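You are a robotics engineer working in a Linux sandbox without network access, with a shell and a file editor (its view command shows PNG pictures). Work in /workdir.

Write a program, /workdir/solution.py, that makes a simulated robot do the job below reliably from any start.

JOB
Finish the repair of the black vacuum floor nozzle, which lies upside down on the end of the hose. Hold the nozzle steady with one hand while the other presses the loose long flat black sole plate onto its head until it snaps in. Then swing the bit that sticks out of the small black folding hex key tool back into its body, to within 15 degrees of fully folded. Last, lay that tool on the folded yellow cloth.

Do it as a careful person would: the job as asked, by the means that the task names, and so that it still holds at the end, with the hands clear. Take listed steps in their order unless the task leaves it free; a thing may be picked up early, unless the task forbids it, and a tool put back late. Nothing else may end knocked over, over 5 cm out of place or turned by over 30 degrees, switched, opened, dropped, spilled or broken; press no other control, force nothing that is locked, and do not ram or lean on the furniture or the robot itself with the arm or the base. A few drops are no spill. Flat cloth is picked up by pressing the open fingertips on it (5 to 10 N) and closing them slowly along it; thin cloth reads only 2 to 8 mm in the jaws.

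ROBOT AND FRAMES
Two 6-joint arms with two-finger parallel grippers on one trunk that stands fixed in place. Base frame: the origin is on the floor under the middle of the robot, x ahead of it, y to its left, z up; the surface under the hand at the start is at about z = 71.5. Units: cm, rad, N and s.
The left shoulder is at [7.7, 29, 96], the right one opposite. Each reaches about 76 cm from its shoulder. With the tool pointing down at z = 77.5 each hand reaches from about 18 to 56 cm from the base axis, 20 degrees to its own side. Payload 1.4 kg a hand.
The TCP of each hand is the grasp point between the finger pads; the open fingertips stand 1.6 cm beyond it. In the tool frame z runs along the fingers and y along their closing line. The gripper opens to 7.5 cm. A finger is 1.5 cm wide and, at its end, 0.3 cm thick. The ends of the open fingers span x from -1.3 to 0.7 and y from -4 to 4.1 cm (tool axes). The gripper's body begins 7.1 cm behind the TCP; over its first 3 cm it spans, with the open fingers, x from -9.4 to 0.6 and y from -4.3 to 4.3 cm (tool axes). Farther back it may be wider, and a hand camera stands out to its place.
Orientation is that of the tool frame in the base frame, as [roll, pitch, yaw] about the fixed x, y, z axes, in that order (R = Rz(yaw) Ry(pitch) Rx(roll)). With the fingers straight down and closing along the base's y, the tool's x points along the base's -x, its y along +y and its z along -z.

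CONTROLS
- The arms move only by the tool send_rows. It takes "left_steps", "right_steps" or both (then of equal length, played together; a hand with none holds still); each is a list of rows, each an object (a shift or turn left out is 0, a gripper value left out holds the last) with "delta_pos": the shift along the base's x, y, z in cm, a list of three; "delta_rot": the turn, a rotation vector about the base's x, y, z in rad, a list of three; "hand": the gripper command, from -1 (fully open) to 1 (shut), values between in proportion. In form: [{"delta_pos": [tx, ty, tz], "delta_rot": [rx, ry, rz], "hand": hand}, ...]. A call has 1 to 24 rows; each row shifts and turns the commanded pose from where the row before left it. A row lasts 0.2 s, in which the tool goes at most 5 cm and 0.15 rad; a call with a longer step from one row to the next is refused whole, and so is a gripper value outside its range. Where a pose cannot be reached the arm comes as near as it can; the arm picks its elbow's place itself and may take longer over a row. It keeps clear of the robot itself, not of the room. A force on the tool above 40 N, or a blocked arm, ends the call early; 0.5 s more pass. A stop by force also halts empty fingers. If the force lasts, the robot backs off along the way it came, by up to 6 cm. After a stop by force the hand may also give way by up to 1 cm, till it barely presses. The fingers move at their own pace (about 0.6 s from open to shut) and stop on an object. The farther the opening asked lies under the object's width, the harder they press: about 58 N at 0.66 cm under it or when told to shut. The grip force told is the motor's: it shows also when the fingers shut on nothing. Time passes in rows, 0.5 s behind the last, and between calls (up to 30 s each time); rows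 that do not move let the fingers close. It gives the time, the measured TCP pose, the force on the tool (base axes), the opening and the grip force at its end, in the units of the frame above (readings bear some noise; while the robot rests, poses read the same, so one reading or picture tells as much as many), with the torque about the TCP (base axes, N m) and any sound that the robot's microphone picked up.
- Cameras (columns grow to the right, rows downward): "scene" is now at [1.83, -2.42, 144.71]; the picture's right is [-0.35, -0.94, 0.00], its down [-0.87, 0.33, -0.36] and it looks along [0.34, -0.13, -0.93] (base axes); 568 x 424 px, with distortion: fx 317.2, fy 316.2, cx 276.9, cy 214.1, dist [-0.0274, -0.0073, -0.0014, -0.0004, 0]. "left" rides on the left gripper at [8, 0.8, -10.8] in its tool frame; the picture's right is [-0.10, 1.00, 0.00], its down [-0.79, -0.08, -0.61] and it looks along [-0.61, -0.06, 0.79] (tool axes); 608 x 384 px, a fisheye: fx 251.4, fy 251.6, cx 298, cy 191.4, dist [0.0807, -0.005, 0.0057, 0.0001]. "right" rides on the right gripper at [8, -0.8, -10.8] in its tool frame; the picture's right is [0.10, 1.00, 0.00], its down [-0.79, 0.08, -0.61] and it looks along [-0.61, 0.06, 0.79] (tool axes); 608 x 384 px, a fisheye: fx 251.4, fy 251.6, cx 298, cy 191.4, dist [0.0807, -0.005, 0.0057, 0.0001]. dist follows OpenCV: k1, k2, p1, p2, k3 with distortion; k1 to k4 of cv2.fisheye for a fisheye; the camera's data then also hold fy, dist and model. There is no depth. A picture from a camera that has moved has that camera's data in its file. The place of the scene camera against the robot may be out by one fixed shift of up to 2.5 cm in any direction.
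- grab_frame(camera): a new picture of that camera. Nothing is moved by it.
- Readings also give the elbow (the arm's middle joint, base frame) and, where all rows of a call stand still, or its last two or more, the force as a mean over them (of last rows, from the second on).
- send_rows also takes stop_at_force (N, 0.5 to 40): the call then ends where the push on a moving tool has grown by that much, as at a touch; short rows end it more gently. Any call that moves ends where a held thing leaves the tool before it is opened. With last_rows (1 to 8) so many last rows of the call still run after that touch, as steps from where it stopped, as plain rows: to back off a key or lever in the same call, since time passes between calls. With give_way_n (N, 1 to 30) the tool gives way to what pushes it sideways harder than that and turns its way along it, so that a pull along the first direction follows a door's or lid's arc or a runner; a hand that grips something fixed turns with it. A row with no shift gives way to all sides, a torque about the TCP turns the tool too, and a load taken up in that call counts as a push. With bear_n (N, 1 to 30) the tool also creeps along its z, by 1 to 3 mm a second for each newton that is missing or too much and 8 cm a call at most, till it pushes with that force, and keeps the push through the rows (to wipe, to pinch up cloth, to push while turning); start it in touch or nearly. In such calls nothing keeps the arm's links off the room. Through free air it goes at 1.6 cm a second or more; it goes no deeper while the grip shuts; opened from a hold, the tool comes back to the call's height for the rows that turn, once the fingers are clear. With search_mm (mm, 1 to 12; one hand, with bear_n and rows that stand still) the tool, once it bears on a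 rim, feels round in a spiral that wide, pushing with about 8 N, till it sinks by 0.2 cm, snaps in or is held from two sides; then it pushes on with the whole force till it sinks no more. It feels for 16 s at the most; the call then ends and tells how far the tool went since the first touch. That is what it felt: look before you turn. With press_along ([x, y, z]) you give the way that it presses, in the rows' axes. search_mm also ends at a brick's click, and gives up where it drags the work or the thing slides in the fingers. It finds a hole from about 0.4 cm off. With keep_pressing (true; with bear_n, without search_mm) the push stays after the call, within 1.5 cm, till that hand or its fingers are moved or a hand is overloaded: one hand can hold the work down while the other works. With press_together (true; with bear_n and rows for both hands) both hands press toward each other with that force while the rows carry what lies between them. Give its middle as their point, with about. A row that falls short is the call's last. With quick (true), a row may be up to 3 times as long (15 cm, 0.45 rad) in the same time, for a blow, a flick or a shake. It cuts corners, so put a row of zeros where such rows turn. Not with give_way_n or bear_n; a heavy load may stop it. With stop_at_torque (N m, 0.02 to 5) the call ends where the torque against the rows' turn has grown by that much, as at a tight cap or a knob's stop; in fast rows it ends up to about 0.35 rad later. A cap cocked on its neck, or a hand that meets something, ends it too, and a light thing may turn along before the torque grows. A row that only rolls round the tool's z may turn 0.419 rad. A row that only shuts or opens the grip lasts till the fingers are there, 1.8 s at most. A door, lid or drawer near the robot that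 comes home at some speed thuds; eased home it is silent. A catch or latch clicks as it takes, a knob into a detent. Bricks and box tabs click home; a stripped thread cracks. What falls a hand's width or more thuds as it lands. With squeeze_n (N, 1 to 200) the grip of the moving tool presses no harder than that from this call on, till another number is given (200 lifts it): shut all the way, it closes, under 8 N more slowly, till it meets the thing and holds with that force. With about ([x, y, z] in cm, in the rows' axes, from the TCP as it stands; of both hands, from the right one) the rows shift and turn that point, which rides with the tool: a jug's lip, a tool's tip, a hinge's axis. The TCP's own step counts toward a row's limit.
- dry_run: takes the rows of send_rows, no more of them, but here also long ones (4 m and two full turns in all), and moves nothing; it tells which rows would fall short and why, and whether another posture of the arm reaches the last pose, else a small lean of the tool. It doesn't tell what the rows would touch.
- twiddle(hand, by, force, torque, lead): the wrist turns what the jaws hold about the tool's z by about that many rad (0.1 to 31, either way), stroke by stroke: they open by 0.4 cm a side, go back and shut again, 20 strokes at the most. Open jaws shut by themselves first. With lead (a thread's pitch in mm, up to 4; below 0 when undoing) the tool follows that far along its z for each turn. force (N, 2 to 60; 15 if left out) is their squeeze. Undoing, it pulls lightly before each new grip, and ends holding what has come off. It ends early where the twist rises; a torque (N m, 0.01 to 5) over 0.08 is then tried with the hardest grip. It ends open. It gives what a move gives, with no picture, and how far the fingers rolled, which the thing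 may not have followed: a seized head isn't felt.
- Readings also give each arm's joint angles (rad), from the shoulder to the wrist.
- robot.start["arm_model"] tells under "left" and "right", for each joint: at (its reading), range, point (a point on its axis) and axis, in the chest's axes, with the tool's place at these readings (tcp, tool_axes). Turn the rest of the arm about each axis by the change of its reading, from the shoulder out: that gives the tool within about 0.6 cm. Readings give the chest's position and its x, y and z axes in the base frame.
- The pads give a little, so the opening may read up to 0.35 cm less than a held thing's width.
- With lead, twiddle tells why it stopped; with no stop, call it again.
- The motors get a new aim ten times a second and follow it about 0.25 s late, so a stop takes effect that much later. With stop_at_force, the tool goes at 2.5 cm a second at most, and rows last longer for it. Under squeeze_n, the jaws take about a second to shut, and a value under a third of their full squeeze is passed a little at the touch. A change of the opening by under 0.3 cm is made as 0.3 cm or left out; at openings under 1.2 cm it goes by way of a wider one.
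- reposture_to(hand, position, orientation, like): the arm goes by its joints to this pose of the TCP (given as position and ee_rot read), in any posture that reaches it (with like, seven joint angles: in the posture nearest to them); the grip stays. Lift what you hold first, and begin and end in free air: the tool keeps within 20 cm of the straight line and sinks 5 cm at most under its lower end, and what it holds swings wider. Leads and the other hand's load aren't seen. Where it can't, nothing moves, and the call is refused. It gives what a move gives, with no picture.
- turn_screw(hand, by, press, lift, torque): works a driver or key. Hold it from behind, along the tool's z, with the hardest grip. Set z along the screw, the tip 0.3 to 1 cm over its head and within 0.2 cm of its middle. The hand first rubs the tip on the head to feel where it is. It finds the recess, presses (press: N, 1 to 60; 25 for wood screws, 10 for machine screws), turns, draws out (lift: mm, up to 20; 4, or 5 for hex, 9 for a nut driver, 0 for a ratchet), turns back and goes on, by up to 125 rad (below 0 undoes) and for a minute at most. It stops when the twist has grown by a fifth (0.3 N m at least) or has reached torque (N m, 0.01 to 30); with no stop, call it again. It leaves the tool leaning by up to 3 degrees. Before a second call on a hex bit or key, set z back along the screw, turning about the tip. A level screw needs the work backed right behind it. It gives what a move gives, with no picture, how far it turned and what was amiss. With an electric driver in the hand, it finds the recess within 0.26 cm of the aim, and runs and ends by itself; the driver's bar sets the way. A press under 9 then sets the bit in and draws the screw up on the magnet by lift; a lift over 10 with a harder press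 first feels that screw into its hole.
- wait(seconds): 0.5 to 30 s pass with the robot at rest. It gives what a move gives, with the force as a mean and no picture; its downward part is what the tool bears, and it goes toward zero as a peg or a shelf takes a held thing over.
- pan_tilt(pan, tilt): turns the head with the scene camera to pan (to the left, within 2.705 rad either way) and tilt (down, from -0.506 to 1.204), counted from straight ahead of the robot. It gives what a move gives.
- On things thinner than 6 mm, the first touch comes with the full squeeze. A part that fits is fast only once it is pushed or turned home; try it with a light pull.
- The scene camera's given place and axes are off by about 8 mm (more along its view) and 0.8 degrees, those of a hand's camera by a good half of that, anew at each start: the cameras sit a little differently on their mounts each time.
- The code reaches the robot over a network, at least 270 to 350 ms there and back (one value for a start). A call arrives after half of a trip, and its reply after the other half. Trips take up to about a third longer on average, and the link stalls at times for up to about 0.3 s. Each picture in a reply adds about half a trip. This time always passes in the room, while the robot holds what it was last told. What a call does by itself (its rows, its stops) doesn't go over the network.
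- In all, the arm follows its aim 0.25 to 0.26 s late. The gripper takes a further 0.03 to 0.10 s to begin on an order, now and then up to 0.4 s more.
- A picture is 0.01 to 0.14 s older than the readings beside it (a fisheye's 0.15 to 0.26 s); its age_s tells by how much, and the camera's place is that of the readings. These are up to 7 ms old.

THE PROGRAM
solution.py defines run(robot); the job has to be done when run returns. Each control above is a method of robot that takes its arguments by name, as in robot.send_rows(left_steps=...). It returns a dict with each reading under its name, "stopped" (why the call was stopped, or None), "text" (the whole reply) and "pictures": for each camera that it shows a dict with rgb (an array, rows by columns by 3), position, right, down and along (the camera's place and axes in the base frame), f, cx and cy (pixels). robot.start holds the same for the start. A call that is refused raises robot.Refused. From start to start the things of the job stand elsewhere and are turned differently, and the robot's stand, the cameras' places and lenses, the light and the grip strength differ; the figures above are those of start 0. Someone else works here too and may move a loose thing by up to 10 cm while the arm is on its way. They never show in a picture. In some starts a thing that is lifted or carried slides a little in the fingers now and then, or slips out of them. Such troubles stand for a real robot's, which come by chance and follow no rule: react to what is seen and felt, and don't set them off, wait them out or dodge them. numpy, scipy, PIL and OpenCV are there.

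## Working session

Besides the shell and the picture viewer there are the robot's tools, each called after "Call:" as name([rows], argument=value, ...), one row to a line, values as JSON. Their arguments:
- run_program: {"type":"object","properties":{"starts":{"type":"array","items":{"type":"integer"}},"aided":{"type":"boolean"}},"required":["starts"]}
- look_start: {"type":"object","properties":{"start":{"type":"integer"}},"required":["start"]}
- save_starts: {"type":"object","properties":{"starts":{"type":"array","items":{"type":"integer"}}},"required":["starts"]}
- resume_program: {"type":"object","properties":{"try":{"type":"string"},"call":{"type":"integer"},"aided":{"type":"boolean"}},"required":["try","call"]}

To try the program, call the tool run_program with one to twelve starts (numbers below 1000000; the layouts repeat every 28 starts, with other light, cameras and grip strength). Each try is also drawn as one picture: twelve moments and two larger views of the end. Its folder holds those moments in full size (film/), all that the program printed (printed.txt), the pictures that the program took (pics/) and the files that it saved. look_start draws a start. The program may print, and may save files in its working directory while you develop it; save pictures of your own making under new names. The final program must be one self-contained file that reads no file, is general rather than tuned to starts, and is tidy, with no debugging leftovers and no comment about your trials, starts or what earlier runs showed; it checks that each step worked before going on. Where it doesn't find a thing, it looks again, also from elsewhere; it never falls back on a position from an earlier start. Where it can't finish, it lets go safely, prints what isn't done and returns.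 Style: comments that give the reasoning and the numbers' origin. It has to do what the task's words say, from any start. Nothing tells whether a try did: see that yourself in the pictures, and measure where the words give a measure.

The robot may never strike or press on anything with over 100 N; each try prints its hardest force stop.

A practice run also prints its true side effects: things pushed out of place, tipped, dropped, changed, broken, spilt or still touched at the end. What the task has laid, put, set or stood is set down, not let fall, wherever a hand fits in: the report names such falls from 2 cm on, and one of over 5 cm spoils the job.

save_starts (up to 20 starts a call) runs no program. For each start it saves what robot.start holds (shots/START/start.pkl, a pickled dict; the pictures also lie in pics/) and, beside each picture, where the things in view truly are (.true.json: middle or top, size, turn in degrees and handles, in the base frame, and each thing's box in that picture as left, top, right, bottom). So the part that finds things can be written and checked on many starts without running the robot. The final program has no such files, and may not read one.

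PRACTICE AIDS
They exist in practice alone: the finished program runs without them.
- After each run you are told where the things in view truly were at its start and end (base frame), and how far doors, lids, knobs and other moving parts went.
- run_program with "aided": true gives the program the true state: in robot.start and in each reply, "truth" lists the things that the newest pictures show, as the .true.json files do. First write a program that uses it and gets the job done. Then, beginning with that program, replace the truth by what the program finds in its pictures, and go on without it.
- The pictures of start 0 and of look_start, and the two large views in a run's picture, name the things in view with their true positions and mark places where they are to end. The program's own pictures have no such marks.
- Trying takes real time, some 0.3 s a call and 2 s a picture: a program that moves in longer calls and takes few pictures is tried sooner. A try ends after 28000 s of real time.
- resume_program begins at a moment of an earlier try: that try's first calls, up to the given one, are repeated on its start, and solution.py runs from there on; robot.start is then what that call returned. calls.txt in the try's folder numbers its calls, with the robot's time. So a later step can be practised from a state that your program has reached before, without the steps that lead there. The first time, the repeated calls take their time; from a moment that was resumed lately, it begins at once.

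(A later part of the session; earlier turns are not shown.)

```bash
cd /workdir; ls; ls src dev runs
```

```text
dev
pics
runs
shots
solution.py
src
start0
tab.py
view
dev:
calib.py
calib2.py
e1.py
e2.py
e3.py
e4.py
e5.py
e6.py
e7.py
e8.py
g1.py
ident.py
lg.py
lib.py
mk.sh
mk2.sh
mont.py
reach.py
spy.py
st0.py
vt.py

runs:
003_start0
004_start0
005_start0
006_start0
007_start0
008_start0
009_start0
010_start0
011_start0
012_start0
013_start0
014_start0
015_start0
016_start0
017_start0
018_start0
019_start0
020_start0
020_start11
020_start2
020_start21
021_start11
021_start2
021_start21

src:
10_base.py
20_arm.py
30_shapes.py
40_vision.py
```

```bash
cd /workdir; cat src/10_base.py src/20_arm.py
```

```text
"""Snap the sole plate onto the nozzle, fold the hex key tool, lay it on the cloth.

Lengths are in cm, forces in N, named angles (heading, tilt, lean) in degrees.
"""
from collections import namedtuple

import cv2
import numpy as np
from scipy.spatial.transform import Rotation

TABLE = 71.5  # height of the work top, from the task; contacts are found by touch
UP = np.array([0.0, 0.0, 1.0])


class Trouble(Exception):
    """A step did not turn out as it should; the text says what was seen or felt."""


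# ---------------------------------------------------------------- geometry

def turn(vector):
    """Rotation matrix of a rotation vector (rad)."""
    return Rotation.from_rotvec(vector).as_matrix()


def turn_between(start, end):
    """Rotation vector (rad, base axes) that takes one orientation to another."""
    return Rotation.from_matrix(end @ start.T).as_rotvec()


def yawed(heading):
    return turn(np.radians(heading) * UP)


def heading_of(vector):
    return np.degrees(np.arctan2(vector[1], vector[0]))


def wrapped(angle, period=360.0):
    return (angle + period / 2) % period - period / 2


def pointing(heading, tilt=0.0, lean=0.0):
    """Hand orientation: fingers down, then tilted toward the heading and leant to its left.

    The jaws close across the heading. The camera rides behind the fingers, and
    the gripper's body stands out ahead of them.
    """
    return (yawed(heading) @ turn([np.radians(lean), 0, 0]) @ turn([0, -np.radians(tilt), 0])
            @ np.diag([-1.0, 1.0, -1.0]))


class Pose(namedtuple("Pose", "p R")):
    """A place and an orientation; a @ b is b, given in a's frame, in the outer frame."""

    def __matmul__(self, other):
        return Pose(self.at(other.p), self.R @ other.R)

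    def at(self, points):
        return np.asarray(points, float) @ self.R.T + self.p

    def local(self, points):
        return (np.asarray(points, float) - self.p) @ self.R

    def inverse(self):
        return Pose(-self.p @ self.R, self.R.T)

    def shifted(self, offset):
        return Pose(self.p + offset, self.R)

    @property
    def heading(self):
        return heading_of(self.R[:, 0])


def lying(x, y, z, heading):
    return Pose(np.array([x, y, z], float), yawed(heading))


# ---------------------------------------------------------------- arms

JOINTS = [0, 1, 3, 4, 5, 6]  # the third of the seven readings is a fixed dummy
STIFFNESS = np.array([80.0, 80.0, 80.0, 10.0, 10.0, 10.0])  # N m/rad: motor torque over joint lag
JAW_SPAN = 7.5
MAX_ROWS = 24


class Arm:
    """One arm. Rows shift the commanded pose ("aim"), which the soft joints trail."""

    def __init__(self, rig, side):
        self.rig, self.side = rig, side
        model = rig.reading["arm_model"][side]
        chest = np.array(rig.reading["chest position"])
        self.home = np.array(model["at"])[JOINTS]
        self.limits = np.array(model["range"])[JOINTS]
        self.points = np.array(model["point"])[JOINTS] + chest
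        axes = np.array(model["axis"])[JOINTS]
        self.axes = axes / np.linalg.norm(axes, axis=1, keepdims=True)
        self.tool = Pose(np.array(model["tcp"]) + chest,
                         Rotation.from_matrix(np.array(model["tool_axes"]).T).as_matrix())
        self.aim = self.pose

    def read(self, name):
        return np.array(self.rig.reading[f"{self.side}_{name}"], float)

    @property
    def pose(self):
        return Pose(self.read("position"), Rotation.from_euler("xyz", self.read("ee_rot")).as_matrix())

    @property
    def width(self):
        return float(self.read("width"))

    @property
    def joints(self):
        return self.read("joint angles")[JOINTS]

    def outward(self, point):
        """Heading from the shoulder's upright axis to a point."""
        return heading_of(point - self.points[0])

    def forward(self, joints):
        """Tool pose at these joint angles, and its Jacobian (m and rad per rad)."""
        frame = Pose(np.zeros(3), np.eye(3))
        points, axes = [], []
        for point, axis, change in zip(self.points, self.axes, joints - self.home):
            points.append(frame.at(point))
            axes.append(frame.R @ axis)
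            R = turn(axis * change)
            frame = frame @ Pose(point - R @ point, R)
        pose = frame @ self.tool
        return pose, np.vstack([np.cross(axes, (pose.p - points) / 100).T, np.transpose(axes)])

    def solve(self, pose, joints=None):
        """Joint angles for a pose (damped least squares), or None if it is out of reach."""
        joints = self.home.copy() if joints is None else joints
        weight = np.array([100, 100, 100, 20, 20, 20.0])  # 1 rad counts as 20 cm, the hand's length
        for _ in range(60):
            now, jacobian = self.forward(joints)
            error = np.r_[pose.p - now.p, 20 * turn_between(now.R, pose.R)]
            if np.linalg.norm(error) < 0.02:
                return joints
            J = jacobian * weight[:, None]
            step = J.T @ np.linalg.solve(J @ J.T + np.eye(6), error)
            joints = np.clip(joints + step * min(1, 0.4 / np.abs(step).max()), *self.limits.T)
        return None

    def reaches(self, *poses):
        """True with room to spare: 1.5 cm farther out and 0.05 rad inside each joint's range."""
        for pose in poses:
            joints = self.solve(pose.shifted(1.5 * yawed(self.outward(pose.p))[:, 0]))
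            if joints is None or np.abs(joints[:, None] - self.limits).min() < 0.05:
                return False
        return True

    def aim_for(self, pose, force):
        """The aim that makes the hand, stopped at this pose, push with this force and no other."""
        joints = self.solve(pose, self.joints)
        if joints is None:
            raise Trouble(f"the {self.side} hand is at the end of its reach")
        return self.forward(joints + self.forward(joints)[1][:3].T @ force / STIFFNESS)[0]

    def send(self, rows, **options):
        """Play rows; a stop, or a row that falls short, leaves the aim where the hand is."""
        for first in range(0, len(rows), MAX_ROWS):
            part = rows[first:first + MAX_ROWS]
            reply = self.rig.call("send_rows", **{f"{self.side}_steps": part}, **options)
            for row in part:
                self.aim = Pose(self.aim.p + row.get("delta_pos", 0),
                                turn(row.get("delta_rot", np.zeros(3))) @ self.aim.R)
            short = [line for line in reply["text"].splitlines() if "out of reach" in line]
            if reply["stopped"] or short:
                self.aim = self.pose
                raise Trouble(reply["stopped"] or short[0])

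    def follow(self, poses, step=3.5, rest=0, **options):
        """Move the aim through these poses in straight lines, then rest for some rows."""
        rows, last = [], self.aim
        for pose in poses:
            shift, rotation = pose.p - last.p, turn_between(last.R, pose.R)
            count = int(max(np.linalg.norm(shift) / step, np.linalg.norm(rotation) / 0.13)) + 1
            rows += [{"delta_pos": (shift / count).tolist(), "delta_rot": (rotation / count).tolist()}] * count
            last = pose
        self.send(rows + [{"delta_pos": [0, 0, 0]}] * rest, **options)

    def go(self, pose, **options):
        self.follow([pose], **options)

    def travel(self, pose, rest=1):
        """A long move through free air, even in the joints so that every point of it is in reach."""
        start, end = self.solve(self.aim, self.joints), self.solve(pose)
        if end is None:
            raise Trouble(f"the {self.side} hand cannot reach {np.round(pose.p)}")
        start = self.joints if start is None else start
        count = int(np.abs(end - start).max() / 0.1) + 1
        floor = min(self.aim.p[2], pose.p[2])
        way = [self.forward(start + (end - start) * k / count)[0] for k in range(1, count)]
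        self.follow([via.shifted(UP * max(0, floor - via.p[2])) for via in way] + [pose], rest=rest)

    def settle(self, pose, within=0.1):
        """Nudge the aim till the reading, which friction holds some mm off, is at the pose."""
        for _ in range(5):
            shift, rotation = pose.p - self.pose.p, turn_between(self.pose.R, pose.R)
            if np.linalg.norm(shift) < within and np.linalg.norm(rotation) < within / 15:
                return
            self.go(Pose(self.aim.p + shift, turn(rotation) @ self.aim.R), step=1.5, rest=1)

    def bear(self, force, rows=8):
        """Creep down till the hand presses with this force; unlike a force stop, it allows for friction."""
        self.follow([], rest=rows, bear_n=force, press_along=[0, 0, -1])
        depth = 0.4 + force / 6  # the aim now lies deeper by the friction lag and 1 cm for each 6 N
        self.aim = self.aim.shifted(UP * (self.pose.p[2] - depth - self.aim.p[2]))

    def open(self, width=JAW_SPAN):
        self.send([{"hand": 1 - 2 * width / JAW_SPAN}, {"delta_pos": [0, 0, 0]}])

    def shut(self, squeeze):
        self.send([{"hand": 1}] + [{"delta_pos": [0, 0, 0]}] * 5, squeeze_n=squeeze)
        return self.width


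class Rig:
    """The robot, its latest readings and its two arms."""

    def __init__(self, robot):
        self.robot, self.reading = robot, dict(robot.start)
        self.left, self.right = Arm(self, "left"), Arm(self, "right")

    def call(self, control, **arguments):
        try:
            reply = getattr(self.robot, control)(**arguments)
        except self.robot.Refused as refusal:
            raise Trouble(f"{control} was refused: {refusal}") from refusal
        self.reading.update({"heard": None, **reply})
        return reply

    def look(self, camera):
        picture = self.call("grab_frame", camera=camera)["pictures"][camera]
        arm = getattr(self, camera, None)
        return View(picture, arm.pose, arm.width) if arm else View(picture)
```

```bash
cd /workdir; cat src/30_shapes.py src/40_vision.py
```

```text
# ---------------------------------------------------------------- shapes
# Each thing is a list of convex parts, given by their corners and measured from
# pictures and grip readings. Its frame has x along its length and z up.

def slab(length, width, z, corner=0.0, middle=(0.0, 0.0)):
    """The corners of a level rectangle, rounded by the given radius."""
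    arc = np.radians([0, 45, 90] if corner else [45])
    quarter = [length / 2 - corner, width / 2 - corner] + corner * np.c_[np.cos(arc), np.sin(arc)]
    ring = np.vstack([quarter * signs for signs in ((1, 1), (1, -1), (-1, 1), (-1, -1))]) + middle
    return np.c_[ring, np.full(len(ring), z)]


def rod(start, end, radius):
    """The corners of a level cylinder."""
    across = yawed(heading_of(np.subtract(end, start)))[:, 1]
    angles = np.linspace(0, 2 * np.pi, 16, endpoint=False)[:, None]
    ring = radius * (np.cos(angles) * across + np.sin(angles) * UP)
    return np.vstack([ring + start, ring + end])


# height: of the frame's origin over the table; level: the height at which its footprint shows best.
Shape = namedtuple("Shape", "name parts height level")

# The nozzle's origin is the middle of the face that takes the plate; the neck leaves toward -y.
NOZZLE = Shape("nozzle", [
    np.vstack([slab(26.2, 6.0, -2.0, 0.3), slab(27.0, 7.36, 0.05, 0.83), slab(25.0, 6.65, 0.35)]),  # head
    np.vstack([slab(7.75, 2.85, z, middle=(0, -5.55)) for z in (-1.6, 1.55)]),  # wheel block
    rod((4.0, -5.8, 0.3), (5.0, -5.8, 0.3), 1.53), rod((-4.0, -5.8, 0.3), (-5.0, -5.8, 0.3), 1.53),
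    rod((0, -7.0, -0.6), (0, -11.3, -0.6), 1.95), rod((0, -11.3, -0.6), (-1.5, -16.0, -0.6), 1.95)], 2.6, 2.0)

# The plate's origin is the middle of its underside, so that it is home at the nozzle's origin.
PLATE = Shape("sole plate", [np.array([(x, y, z) for x in (-13.12, 13.12) for y, z in (
    (-2.75, 0), (-2.78, 0.93), (2.4, 0.88), (2.73, 0.41), (2.75, 0))])], 0.0, 0.6)

# The hex key tool: two cheeks, tallest in the middle, and the folded keys between; the bit leaves toward +x.
CHEEK = np.array([(x, y, z) for x, half in ((-4.1, 0.79), (-1.4, 1.08), (1.4, 1.08), (4.1, 0.79))
                  for y in (1.55, 2.05) for z in (-half, half)])
TOOL = Shape("hex key tool", [CHEEK, CHEEK * (1, -1, 1),
                              np.vstack([slab(7.55, 3.2, z) for z in (-0.25, 0.25)])], 1.1, 1.3)

CLOTH = Shape("cloth", [slab(15.0, 15.0, 0.0)], 2.0, 2.0)


def gripper_parts(width):
    """The two fingers and the body, in the tool frame, a little oversize."""
    finger = np.array([(x, width / 2 + y, z) for z, xs, ys in ((1.9, (-0.7, 0.7), (-0.3, 0.5)),
                                                               (-5.5, (-5.0, 0.7), (-0.3, 3.6)))
                       for x in xs for y in ys])
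    return [finger, finger * (1, -1, 1), np.vstack([slab(10.2, 9.4, z, middle=(-4.3, 0)) for z in (-6.9, -12)])]


# ---------------------------------------------------------------- vision

class Sighting(namedtuple("Sighting", "pose twist score")):
    """Where a thing is, upright, as reckoned from the hand's read position.

    The hand is truly turned by "twist" (a few degrees) from how it reads. Errors
    of the read position go into the pose, and so cancel when the same hand goes there.
    """

    def hand(self, position, orientation):
        """The hand pose to ask for, given in the thing's frame."""
        wanted = self.pose @ Pose(np.asarray(position, float), orientation)
        return Pose(wanted.p, self.twist.T @ wanted.R)


class View:
    """A picture with its camera. The table is red wood, and all parts are black or steel."""

    def __init__(self, picture, hand=None, width=None):
        self.lens = picture
        axes = np.array([picture["right"], picture["down"], picture["along"]], float).T
        self.camera = Pose(np.array(picture["position"], float), Rotation.from_matrix(axes).as_matrix())
        self.hand = hand or self.camera
        self.rgb = cv2.GaussianBlur(np.asarray(picture["rgb"], np.float32), (0, 0), 0.7)
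        self.free = np.ones(self.rgb.shape[:2], np.float32)  # 0 where the picture tells nothing
        if hand:
            rows, columns = np.indices(self.free.shape)
            self.free[np.hypot(columns - picture["cx"], rows - picture["cy"]) > 290] = 0  # fisheye's rim
            for part in gripper_parts(width):
                self.hide(hand.at(part))
        # Red minus green is near 0 on black, grey and glare alike, and stays up on wood in shadow.
        red, green, blue = self.rgb.transpose(2, 0, 1)
        woody = (red > 1.2 * green) & (green > 0.9 * blue) & (red > 40) & (self.free > 0)
        self.wood_colour = np.median(self.rgb[woody], axis=0) if woody.any() else np.array([130, 75, 60])
        self.wood = np.tanh((red - green) / (0.7 * (self.wood_colour[0] - self.wood_colour[1])))

    def hide(self, corners):
        """Blank out a convex body; the lens bends its edges, so points along them count too."""
        shares = np.linspace(0, 1, 6)[:, None, None, None]
        points = (shares * corners[:, None] + (1 - shares) * corners[None]).reshape(-1, 3)
        cv2.fillConvexPoly(self.free, cv2.convexHull(self.pixels(points).astype(np.int32)), 0)

    def eye(self, twist):
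        """The camera's true pose if the hand is turned by twist from its reading."""
        return Pose(self.hand.p + twist @ (self.camera.p - self.hand.p), twist @ self.camera.R)

    def pixels(self, points, twist=np.eye(3)):
        x, y, z = np.moveaxis(self.eye(twist).local(points), -1, 0)
        k = self.lens["dist"]
        if self.lens["model"] == "fisheye":
            radius = np.hypot(x, y) + 1e-9
            angle = np.minimum(np.arctan2(radius, z), 1.6)
            scale = angle * np.polyval([k[3], k[2], k[1], k[0], 1], angle ** 2) / radius
            x, y = x * scale, y * scale
        else:
            x, y = x / np.maximum(z, 1e-3), y / np.maximum(z, 1e-3)
            r2 = np.minimum(x * x + y * y, 3)
            scale = np.polyval([k[4], k[1], k[0], 1], r2)
            x, y = (x * scale + 2 * k[2] * x * y + k[3] * (r2 + 2 * x * x),
                    y * scale + 2 * k[3] * x * y + k[2] * (r2 + 2 * y * y))
        return np.stack([self.lens["f"] * x + self.lens["cx"], self.lens["fy"] * y + self.lens["cy"]], -1)

    @staticmethod
    def sample(image, pixels):
        return cv2.remap(image, pixels.astype(np.float32), None, cv2.INTER_LINEAR)

    def outline(self, parts, twist, spacing):
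        """Points on the silhouette of convex parts, and for each a point just outside it.

        Everything lies below the camera, so hulls are taken on a level plane, where edges stay straight.
        """
        eye = self.eye(twist).p

        def flat(points):
            return ((points - eye)[:, :2] / np.maximum(eye[2] - points[:, 2:], 0.2)).astype(np.float32)

        rings = [part[cv2.convexHull(flat(part), returnPoints=False)[:, 0]] for part in parts]
        points, outside, owners = [], [], []
        for owner, ring in enumerate(rings):
            edges = np.roll(ring, -1, axis=0) - ring
            lengths = np.linalg.norm(edges, axis=1)
            ends = np.cumsum(lengths)
            along = np.arange(spacing / 2, ends[-1], spacing)
            index = np.searchsorted(ends, along)
            on = ring[index] + edges[index] * (1 - (ends[index] - along) / lengths[index])[:, None]
            normal = np.cross(on - eye, edges[index])
            points.append(on)
            outside.append(on + 0.1 * normal / np.linalg.norm(normal, axis=1, keepdims=True))
            owners.append(np.full(len(on), owner))
        points, outside, owners = map(np.concatenate, (points, outside, owners))
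        beyond = flat(points + 3 * (outside - points))
        covered = np.zeros(len(points), bool)
        for owner, ring in enumerate(rings):
            corners = flat(ring)
            edges, offsets = np.roll(corners, -1, axis=0) - corners, beyond[:, None] - corners
            sides = edges[:, 0] * offsets[..., 1] - edges[:, 1] * offsets[..., 0]
            covered |= (sides > 0).all(axis=1) & (owners != owner)
        return points[~covered], outside[~covered], owners[~covered]

    def edges(self, pixels, normals, reach):
        """Along each normal: the offset (px) of the best step from thing to table, and its strength."""
        offsets = np.arange(-reach - 2, reach + 2.1, 0.5)
        lines = pixels[:, None] + offsets[:, None] * normals[:, None]
        values, free = self.sample(self.wood, lines), self.sample(self.free, lines) > 0.99
        steps = (values[:, 6:] + values[:, 5:-1] - values[:, :-6] - values[:, 1:-5]) / 2
        steps *= free[:, 6:] & free[:, :-6]
        offsets = offsets[3:-3]
        best = (steps * (1 - 0.3 * (offsets / reach) ** 2))[:, 1:-1].argmax(axis=1) + 1
        before, peak, after = (steps[np.arange(len(best)), best + k] for k in (-1, 0, 1))
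        fine = np.clip(0.25 * (after - before) / np.maximum(2 * peak - before - after, 1e-3), -0.5, 0.5)
        return offsets[best] + fine, peak, free[:, len(offsets) // 2 + 3]

    def fit(self, things, twist, reaches=(14, 10, 7, 5, 3, 3), doubt=(3, 3, 3, 1.5, 20), covers=()):
        """Pull the silhouettes of things, pairs of shape and pose, onto the picture's edges.

        The unknowns are the hand's twist, one shift in height, and each thing's place and heading.
        doubt tells how far the given values may be off: the twist about the first thing's three axes,
        the height, and that thing's heading. covers are convex bodies in the hand, in its read frame.
        """
        sigma = np.r_[np.radians(doubt[:3]), doubt[3], np.tile([10, 10, 0.3], len(things))]
        sigma[6] = np.radians(doubt[4])
        spacing = max(np.ptp(things[0][0].parts[0][:, 0]) / 50, 0.25)
        thing_of_part = np.array([k for k, (shape, _) in enumerate(things) for _ in shape.parts]
                                 + [-1] * len(covers))

        def state(x):
            poses = [Pose(pose.p + (dx, dy, x[3]), turn(spin * UP) @ pose.R)
                     for (_, pose), (dx, dy, spin) in zip(things, x[4:].reshape(-1, 3))]
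            return poses, turn(things[0][1].R @ x[:3]) @ twist

        x = np.zeros(len(sigma))
        for reach in reaches:
            poses, now = state(x)
            parts = [pose.at(part) for (shape, _), pose in zip(things, poses) for part in shape.parts]
            parts += [self.hand.p + (cover - self.hand.p) @ now.T for cover in covers]
            points, outside, part = self.outline(parts, now, spacing)
            keep = thing_of_part[part] >= 0
            points, outside, owner = points[keep], outside[keep], thing_of_part[part[keep]]
            if len(points) < 10:
                return [Sighting(pose, twist, 0.0) for _, pose in things]
            pixels = self.pixels(points, now)
            normals = self.pixels(outside, now) - pixels
            normals /= np.linalg.norm(normals, axis=1, keepdims=True) + 1e-9
            offsets, strength, seen = self.edges(pixels, normals, reach)
            targets = pixels + offsets[:, None] * normals
            own = [pose.local(points[owner == k]) for k, pose in enumerate(poses)]
            # Neighbouring points err alike, hence the 0.2. An edge down at the table counts less:
            # there the glossy wall mirrors the wood, and the wood lies in shadow.
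            low = (outside - points)[:, 2] < -0.01
            trust = 0.2 * np.clip(strength / 0.4, 0, 1) ** 2 * np.where(low, 0.25, 1)

            def misses(y):
                moved, moved_twist = state(y)
                places = np.vstack([pose.at(its) for pose, its in zip(moved, own)])
                return ((self.pixels(places, moved_twist) - targets) * normals).sum(axis=1)

            for _ in range(3):
                miss = misses(x)
                J = np.transpose([misses(x + 1e-4 * unit) - miss for unit in np.eye(len(x))]) / 1e-4
                weight = trust / (1 + (3 * miss / reach) ** 2)  # far misses fade out
                x -= np.linalg.solve(J.T @ (weight[:, None] * J) + np.diag(sigma ** -2),
                                     J.T @ (weight * miss) + x / sigma ** 2)
        hits = (np.abs(misses(x)) < np.where(low, 2.5, 1.5)) & (strength > 0.2)
        self.last = (pixels, targets, hits, seen)
        poses, now = state(x)
        return [Sighting(pose, now, hits[owner == k].sum() / max(seen[owner == k].sum(), 0.4 * (owner == k).sum(), 1))
                for k, pose in enumerate(poses)]

    def top_down(self, image, frame, half_size, cell, twist):
        """The picture laid onto a frame's x-y plane (columns along x, rows along y), and the cells' places."""
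        xs, ys = (np.arange(-half, half + cell / 2, cell) for half in np.broadcast_to(half_size, 2))
        grid = np.dstack([*np.meshgrid(xs, ys), np.zeros((len(ys), len(xs)))])
        pixels = self.pixels(frame.at(grid), twist)
        return self.sample(image, pixels), self.sample(self.free, pixels), grid

    def candidates(self, shape, centre, radius, twist, count=3):
        """The poses where the shape's footprint best covers its own colour, with wood all round."""
        red, green, blue = self.rgb.transpose(2, 0, 1)
        if shape is CLOTH:
            colour = np.clip(((green - blue) / (green + blue + 20) - 0.15) / 0.15, 0, 1)
            around = 1 - colour
        else:  # black; glare and steel count a little
            colour = np.clip(1 - self.wood, 0, 1) * np.clip(1.9 - green / self.wood_colour[1], 0.3, 1)
            around = np.clip(self.wood, 0, 1)
        cell, size = 0.5, max(np.abs(part[:, :2]).max() for part in shape.parts) * 1.2 + 3
        frame = lying(centre[0], centre[1], TABLE + shape.level, 0)
        maps, free, grid = self.top_down(np.dstack([colour, around]), frame, radius + size, cell, twist)
        maps = maps * free[..., None] + 0.4 * (1 - free[..., None])  # what is hidden speaks neither way
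        near = np.linalg.norm(grid, axis=2) <= radius
        middle = int(size / cell)
        found = []
        for heading in range(0, 360 if shape is NOZZLE else 180, 5):
            inside = np.zeros((2 * middle + 1,) * 2, np.uint8)
            for part in shape.parts:
                corners = np.round(16 * ((part @ yawed(heading).T)[:, :2] / cell + middle)).astype(np.int32)
                cv2.fillConvexPoly(inside, cv2.convexHull(corners), 1, shift=4)
            ring = cv2.dilate(inside, np.ones((9, 9))) - cv2.dilate(inside, np.ones((3, 3)))
            score = near * np.prod([cv2.filter2D(maps[..., k], -1, np.float32(mask) / mask.sum())
                                    for k, mask in enumerate((cv2.erode(inside, np.ones((3, 3))), ring))], axis=0)
            peaks = np.argwhere((score == cv2.dilate(score, np.ones((13, 13)))) & (score > 0.2))
            found += [(score[r, c], *frame.at(grid[r, c])[:2], heading) for r, c in peaks]
        best = []
        for score, x, y, heading in sorted(found, reverse=True):
            pose = lying(x, y, TABLE + shape.height, heading)
            if len(best) < count and all(np.linalg.norm(pose.p - other.pose.p) > 3 for other in best):
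                best.append(Sighting(pose, twist, score))
        return best

    def line_contrast(self, sighting, start, end):
        """How clearly a thin steel rod runs between two points of a thing's frame."""
        red, green, _ = self.rgb.transpose(2, 0, 1)
        greyness = 1 - (red - green) / (red + green + 20) / (
            (self.wood_colour[0] - self.wood_colour[1]) / (self.wood_colour[0] + self.wood_colour[1] + 20))
        line = sighting.pose.at(np.linspace(start, end, 12))
        pixels = self.pixels(line, sighting.twist)
        along = pixels[-1] - pixels[0]
        eye = self.eye(sighting.twist).p
        step = np.array([-along[1], along[0]]) / (np.linalg.norm(along) + 1e-9)
        step *= 0.1 * self.lens["f"] / np.linalg.norm(line.mean(axis=0) - eye)  # 1 mm sideways
        strip = pixels[:, None] + np.arange(-10, 11)[:, None] * step
        values, free = self.sample(greyness, strip), self.sample(self.free, strip) > 0.99
        ridge = (values[:, 5:-5] - np.maximum(values[:, :-10], values[:, 10:])) * free[:, 5:-5]
        return np.median(ridge, axis=0).max()
```

```bash
cd /workdir; cat dev/spy.py dev/g1.py dev/lg.py dev/vt.py dev/mk2.sh; cat /tmp/t3.py
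```

```text
# ================= development only
import pickle, time
np.set_printoptions(precision=2, suppress=True, linewidth=200)
LOG=[]; TAG=['']
class Spy:
    def __init__(s,r): s._r=r; s.Refused=r.Refused; s.start=r.start
    def __getattr__(s,n):
        f=getattr(s._r,n)
        def g(**k):
            o=f(**k); LOG.append((TAG[0],n,k,o)); return o
        return g
def TR(rig,name):
    t=rig.reading.get('truth')
    if isinstance(t,dict): t=t.get('things')
    for x in t or []:
        if x['name']==name: return x
def dump(): pickle.dump(LOG,open('log.pkl','wb'))
def run(robot):
    rig=Rig(Spy(robot)); L,R=rig.left,rig.right
    LOG.append(('start','start',{},robot.start))
    T={}
    def look(c,tag):
        TAG[0]=tag; rig.look(c); TAG[0]=''
        t=rig.reading['truth']; t=t['things'] if isinstance(t,dict) else t
        for x in t: T[x['name']]=x
    try:
        L.travel(Pose(np.array([28,42,96.]),pointing(20)),rest=0); R.travel(Pose(np.array([28,-40,96.]),pointing(-20)),rest=0)
        rig.call('pan_tilt',pan=-0.05,tilt=1.0); look('scene','survey')
        h=T['nozzle head']; H=lying(*h['centre'][:2],74.1,heading_of(h['axis']))
        P=H@lying(-1.8,12.4,-1.6,0)
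        t=T['folding hex key tool']; X=lying(*t['centre'],t['yaw']+90)
        R.travel(H@Pose(np.array([0,-10,13]),pointing(90,15))); look('right','neck10')
        R.travel(H@Pose(np.array([-0.9,-13.7,5]),pointing(73,33))); look('right','neck5')
        R.go(R.aim.shifted(8*UP))
        o=R.outward(X.p); R.travel(Pose(X.p+9*UP-3*yawed(o)[:,0],pointing(o,22))); look('right','tool9')
        hd=o+wrapped(X.heading-o,180)
        for lean in (0,10,-10,20,-20,30,-30):
            g=Pose(X.p+5*UP,pointing(hd,30,lean))
            if R.reaches(g): R.travel(g); look('right','tool5'); break
        R.go(R.aim.shifted(8*UP-3*yawed(o)[:,0]))
        R.travel(Pose(np.array([28,-40,96.]),pointing(-20)),rest=0)
        L.travel(H@Pose(np.array([-9,6,12.]),pointing(0,15))); look('left','over'); L.open(6.2)
        L.travel(H@Pose(np.array([-7,0,4.5]),pointing(0,12))); look('left','end')
        L.travel(H@Pose(np.array([-7,0,3.5]),pointing(0,32))); look('left','hover')
        L.travel(H@Pose(np.array([-7,7,3.5]),pointing(0,32))); look('left','beside')
        L.open(); L.travel(P@Pose(np.array([-7,0,3.5]),pointing(0,34))); look('left','plate')
    except Trouble as e: print('TROUBLE',e)
    dump()
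import pickle,sys,numpy as np,cv2,glob
np.set_printoptions(precision=2, suppress=True, linewidth=200)
def load(run): return pickle.load(open(f'/workdir/runs/{run}/log.pkl','rb'))
def pics(run):
    out=[];last={}
    for tag,n,k,o in load(run):
        if isinstance(o,dict):
            last={**last,**o}
            if n=='grab_frame': out.append((tag,k['camera'],o['pictures'][k['camera']],last))
    return out
def tru(r,name):
    t=r.get('truth'); t=t['things'] if isinstance(t,dict) else t
    for x in t or []:
        if x['name']==name: return x
def gam(a,g=0.6): return (255*(np.asarray(a)/255.)**g).astype('uint8')
def sheet(ims,cols,path='/workdir/view/a.png',sc=1):
    h=max(i.shape[0] for _,i in ims);w=max(i.shape[1] for _,i in ims)
    M=np.zeros((h*((len(ims)+cols-1)//cols),w*cols,3),'uint8')
    for k,(t,i) in enumerate(ims):
        i=np.ascontiguousarray(i if i.ndim==3 else np.dstack([i]*3)).astype('uint8'); cv2.putText(i,str(t),(3,14),0,0.5,(0,255,0),1)
        M[k//cols*h:k//cols*h+i.shape[0],k%cols*w:k%cols*w+i.shape[1]]=i
    if sc!=1: M=cv2.resize(M,None,fx=sc,fy=sc,interpolation=cv2.INTER_AREA if sc<1 else cv2.INTER_CUBIC)
    cv2.imwrite(path,M[...,::-1])
if __name__=='__main__':
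    P=pics(sys.argv[1]); sel=sys.argv[3:] 
    sheet([(f'{i} {t}',gam(p['rgb'])) for i,(t,c,p,r) in enumerate(P) if not sel or t in sel or str(i) in sel],int(sys.argv[2]))
import sys; sys.path.insert(0,'/workdir/dev'); sys.path.insert(0,'/workdir')
from lg import *
import glob
exec(''.join(open(f).read() for f in sorted(glob.glob('/workdir/src/*.py'))))
def mkview(c,p,r):
    if c=='scene': return View(p)
    return View(p,Pose(np.array(r[c+'_position'],float),Rotation.from_euler('xyz',r[c+'_ee_rot']).as_matrix()),r[c+'_width'])
def truths(run):
    T={}
    for t,c,p,r in pics(run):
        th=r['truth']; th=th['things'] if isinstance(th,dict) else th
        for x in th: T.setdefault(x['name'],x)
    h=T['nozzle head']; H=lying(*h['centre'][:2],74.1,heading_of(h['axis'])); t=T['folding hex key tool']
    return H,H@lying(-1.8,12.4,-2.6,0),lying(*t['centre'],t['yaw']+90)
def canvas(v,g=0.7,sc=1):
    im=gam(v.lens['rgb'],g); im[v.free==0]=(im[v.free==0]*0.6+(0,0,70)).astype('uint8')
    return cv2.resize(im,None,fx=sc,fy=sc,interpolation=cv2.INTER_CUBIC)
def draw(im,v,sc=1):
    px,tg,hits,seen=v.last[:4]
    for a,h,s in zip(px,hits,seen):
        if s: cv2.circle(im,tuple(np.round((a+0.5)*sc-0.5).astype(int).tolist()),1 if sc>1 else 0,(0,255,0) if h else (255,0,255),-1)
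    return im
def deg(R): return np.degrees(Rotation.from_matrix(R).as_rotvec())
#!/bin/bash
cd /workdir; cat src/*.py "$@" > solution.py
exec(open('/workdir/dev/vt.py').read())
import time,json
I=np.eye(3)
def fmt(c,po): return ' '.join('%.2f(%.1f,%.1f,%d)'%(s.score,*(s.pose.p-po.p)[:2],wrapped(s.pose.heading-po.heading,180)) for s in c)
runs=['020_start0','021_start2','021_start11','021_start21']
for run in runs:
    H,P,X=truths(run); C=H@lying(17.4,-28.8,0,0)
    for t,c,p,r in pics(run):
        v=mkview(c,p,r)
        for sh,po in {'survey':[(NOZZLE,H),(PLATE,P),(TOOL,X),(CLOTH,C)],'neck10':[(NOZZLE,H)],'tool9':[(TOOL,X)],'tool5':[(TOOL,X)],'over':[(NOZZLE,H),(PLATE,P)],'plate':[(PLATE,P)]}.get(t,[]):
            t0=time.time()
            cs=v.candidates(sh,(48,0) if c=='scene' else po.p,40 if c=='scene' else 12,I)
            o=f'{run[9:]} {t} {sh.name[:5]} {fmt(cs,po)} %.1fs'%(time.time()-t0)
            if sh is not CLOTH:
                f=[v.fit([(sh,s.pose)],I,reaches=(4,3,3) if c=='scene' else (20,14,10,7,5,3,3),doubt=(.1,.1,.1,1,10) if c=='scene' else (3,3,3,1.5,10))[0] for s in cs]; o+=' | '+fmt(f,po)
                if sh is TOOL and f: o+=' bit %.2f %.2f %s'%(v.line_contrast(f[0],(4.4,0,0),(6.8,0,0)),v.line_contrast(f[0],(-4.4,0,0),(-6.8,0,0)),abs(wrapped(f[0].pose.heading-po.heading))<90)
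            print(o)
```

```bash
cd /workdir; cat dev/e6.py dev/e7.py dev/e8.py; cat dev/e5.py | head -120
```

```text
NM=('folding hex key tool','fold-out cross-head bit')
def run(robot):
    b=Bot(robot); K=Kin(robot.start,'right')
    T=np.array([55.8,-7.2,72.6]); hd=116
    for lean in (15,-15):
        print(lean,K.ik(T+[0,0,1],Rz(D(hd))@Rx(D(lean))@down(0,35))[1])
    R=Rz(D(hd))@Rx(D(-15))@down(0,35)
    print(R[:,2])
    b.move(right=(T+[-5,-3,15],R),left=(np.array([30,14,88.]),down(-20,35)),still=1,tag='a')
    tr(b,'right',names=NM)
    b.move(right=(T+[0,0,4],R),still=1,tag='a')
    tr(b,'right',names=NM)
    b.move(right=(T+[0,0,-1],R),step=0.5,kw=dict(stop_at_force=8),tag='down')
    tr(b,'right',names=NM)
    b.move(right=(b.cmd['right'][0]+[0,0,0.3],None,1),still=6,tag='close',kw=dict(squeeze_n=60))
    tr(b,'right',names=NM)
    S=np.array([47,-10,73.6]); R=down(hd,35)
    b.move(right=(b.cmd['right'][0]+[0,0,5],None),still=0,tag='lift')
    b.move(right=(S+[0,0,4],R),still=1,tag='lift')
    tr(b,'right',names=NM); b.grab('left')
    b.move(right=(S+[0,0,-2],R),step=0.5,kw=dict(stop_at_force=6),tag='down')
    tr(b,'right',names=NM); b.grab('left')
    b.move(right=(S+[0,0,9],R),still=0,tag='lift')
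    b.move(right=(S+[0,0,9],down(hd,-50)),still=1,tag='pitch')
    tr(b,'right',names=NM); b.grab('left')
    b.save()
NM=('folding hex key tool','fold-out cross-head bit')
def run(robot):
    b=Bot(robot); hd=116; f=Rz(D(hd))[:,0]; z=np.array([0,0,1.])
    S=np.array([47,-10,73.6]); b.cmd['right']=(S+[0,0,9],down(hd,-50))
    b.move(right=(S+[0,0,9],down(hd,-58)),left=(np.array([30,6,84.]),down(-30,50)),still=0,tag='pitch')
    b.move(right=(S+[0,0,3],None),step=0.5,kw=dict(stop_at_force=8),tag='down')
    tr(b,'left',names=NM)
    p0=b.cmd['right'][0].copy()
    def off(th): return (-4.0*np.cos(D(th))+1.8*np.sin(D(th)))*f+(4.0*np.sin(D(th))+1.8*np.cos(D(th)))*z
    def piv(ps): return -4.3*np.cos(D(ps))*f+4.3*np.sin(D(ps))*z
    tip=p0-off(93)-piv(95)
    def pose(ps,th,dz=0.5): return tip+piv(ps)+off(th)-dz*z,down(hd,35-th)
    for seg in ([(110,90),(125,85)],[(140,80),(155,70),(166,60)],[(166,45),(166,30)],[(166,15),(166,0)],[(166,0,1.5)],[(166,-8,2.0)]):
        path(b,'right',[pose(*s) for s in seg],step=0.7,rstep=0.08,tag=str(seg[-1]))
        tr(b,'left',names=NM)
    b.move(right=(b.cmd['right'][0]+[0,0,6],None),still=1,tag='up')
    tr(b,'left',names=NM);b.grab('right')
    b.save()
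NM=('folding hex key tool','fold-out cross-head bit')
def run(robot):
    b=Bot(robot); hd=116; f=Rz(D(hd))[:,0]; z=np.array([0,0,1.])
    b.cmd['right']=(np.array([47.65,-12.12,79.38]),down(hd,43))
    b.move(right=(np.array([47.65,-12.12,75]),down(hd,35)),still=0,tag='pitch')
    for n in (4,10,20):
        b.move(right=(None,None),still=8,kw=dict(bear_n=n,press_along=[0,0,-1]),tag='bear%d'%n)
        tr(b,'left',names=NM)
    print(b.last['text'])
    b.save()
def run(robot):
    b=Bot(robot); out=[]; K=Kin(robot.start,'right')
    def mv(*a,**k):
        r=b.move(*a,**k); out.append((dict(b.cmd),{k:v for k,v in r.items() if k not in('pictures','truth')})); return r
    b.show=lambda *a:None
    p=np.array([50,-11,73.2]); R=down(23,38)
    mv(right=(p+[0,0,8],R,1),left=([35,25,95],None),still=3)
    r=mv(right=(p+[0,0,-0.5],R,1),step=1,still=3)
    q=np.array(r['right_joint angles'])[[0,1,3,4,5,6]]
    p1,R1,P,A=K.fk(q,True); J=np.vstack([np.cross(A,(p1-P)/100).T,A.T])
    for k3,f in [(30,5),(30,10),(30,20),(20,20),(12,20),(12,10),(20,10),(20,25),(20,0)]:
        dq=J.T@np.array([0,0,-f,0,0,0])/np.array([80,80,80,k3,10,10])
        mv(right=K.fk(q+dq),step=0.6,rstep=0.05,still=4)
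    mv(right=(p+[0,0,8],R,1))
    pickle.dump((robot.start['arm_model'],out),open('out.pkl','wb'))
```

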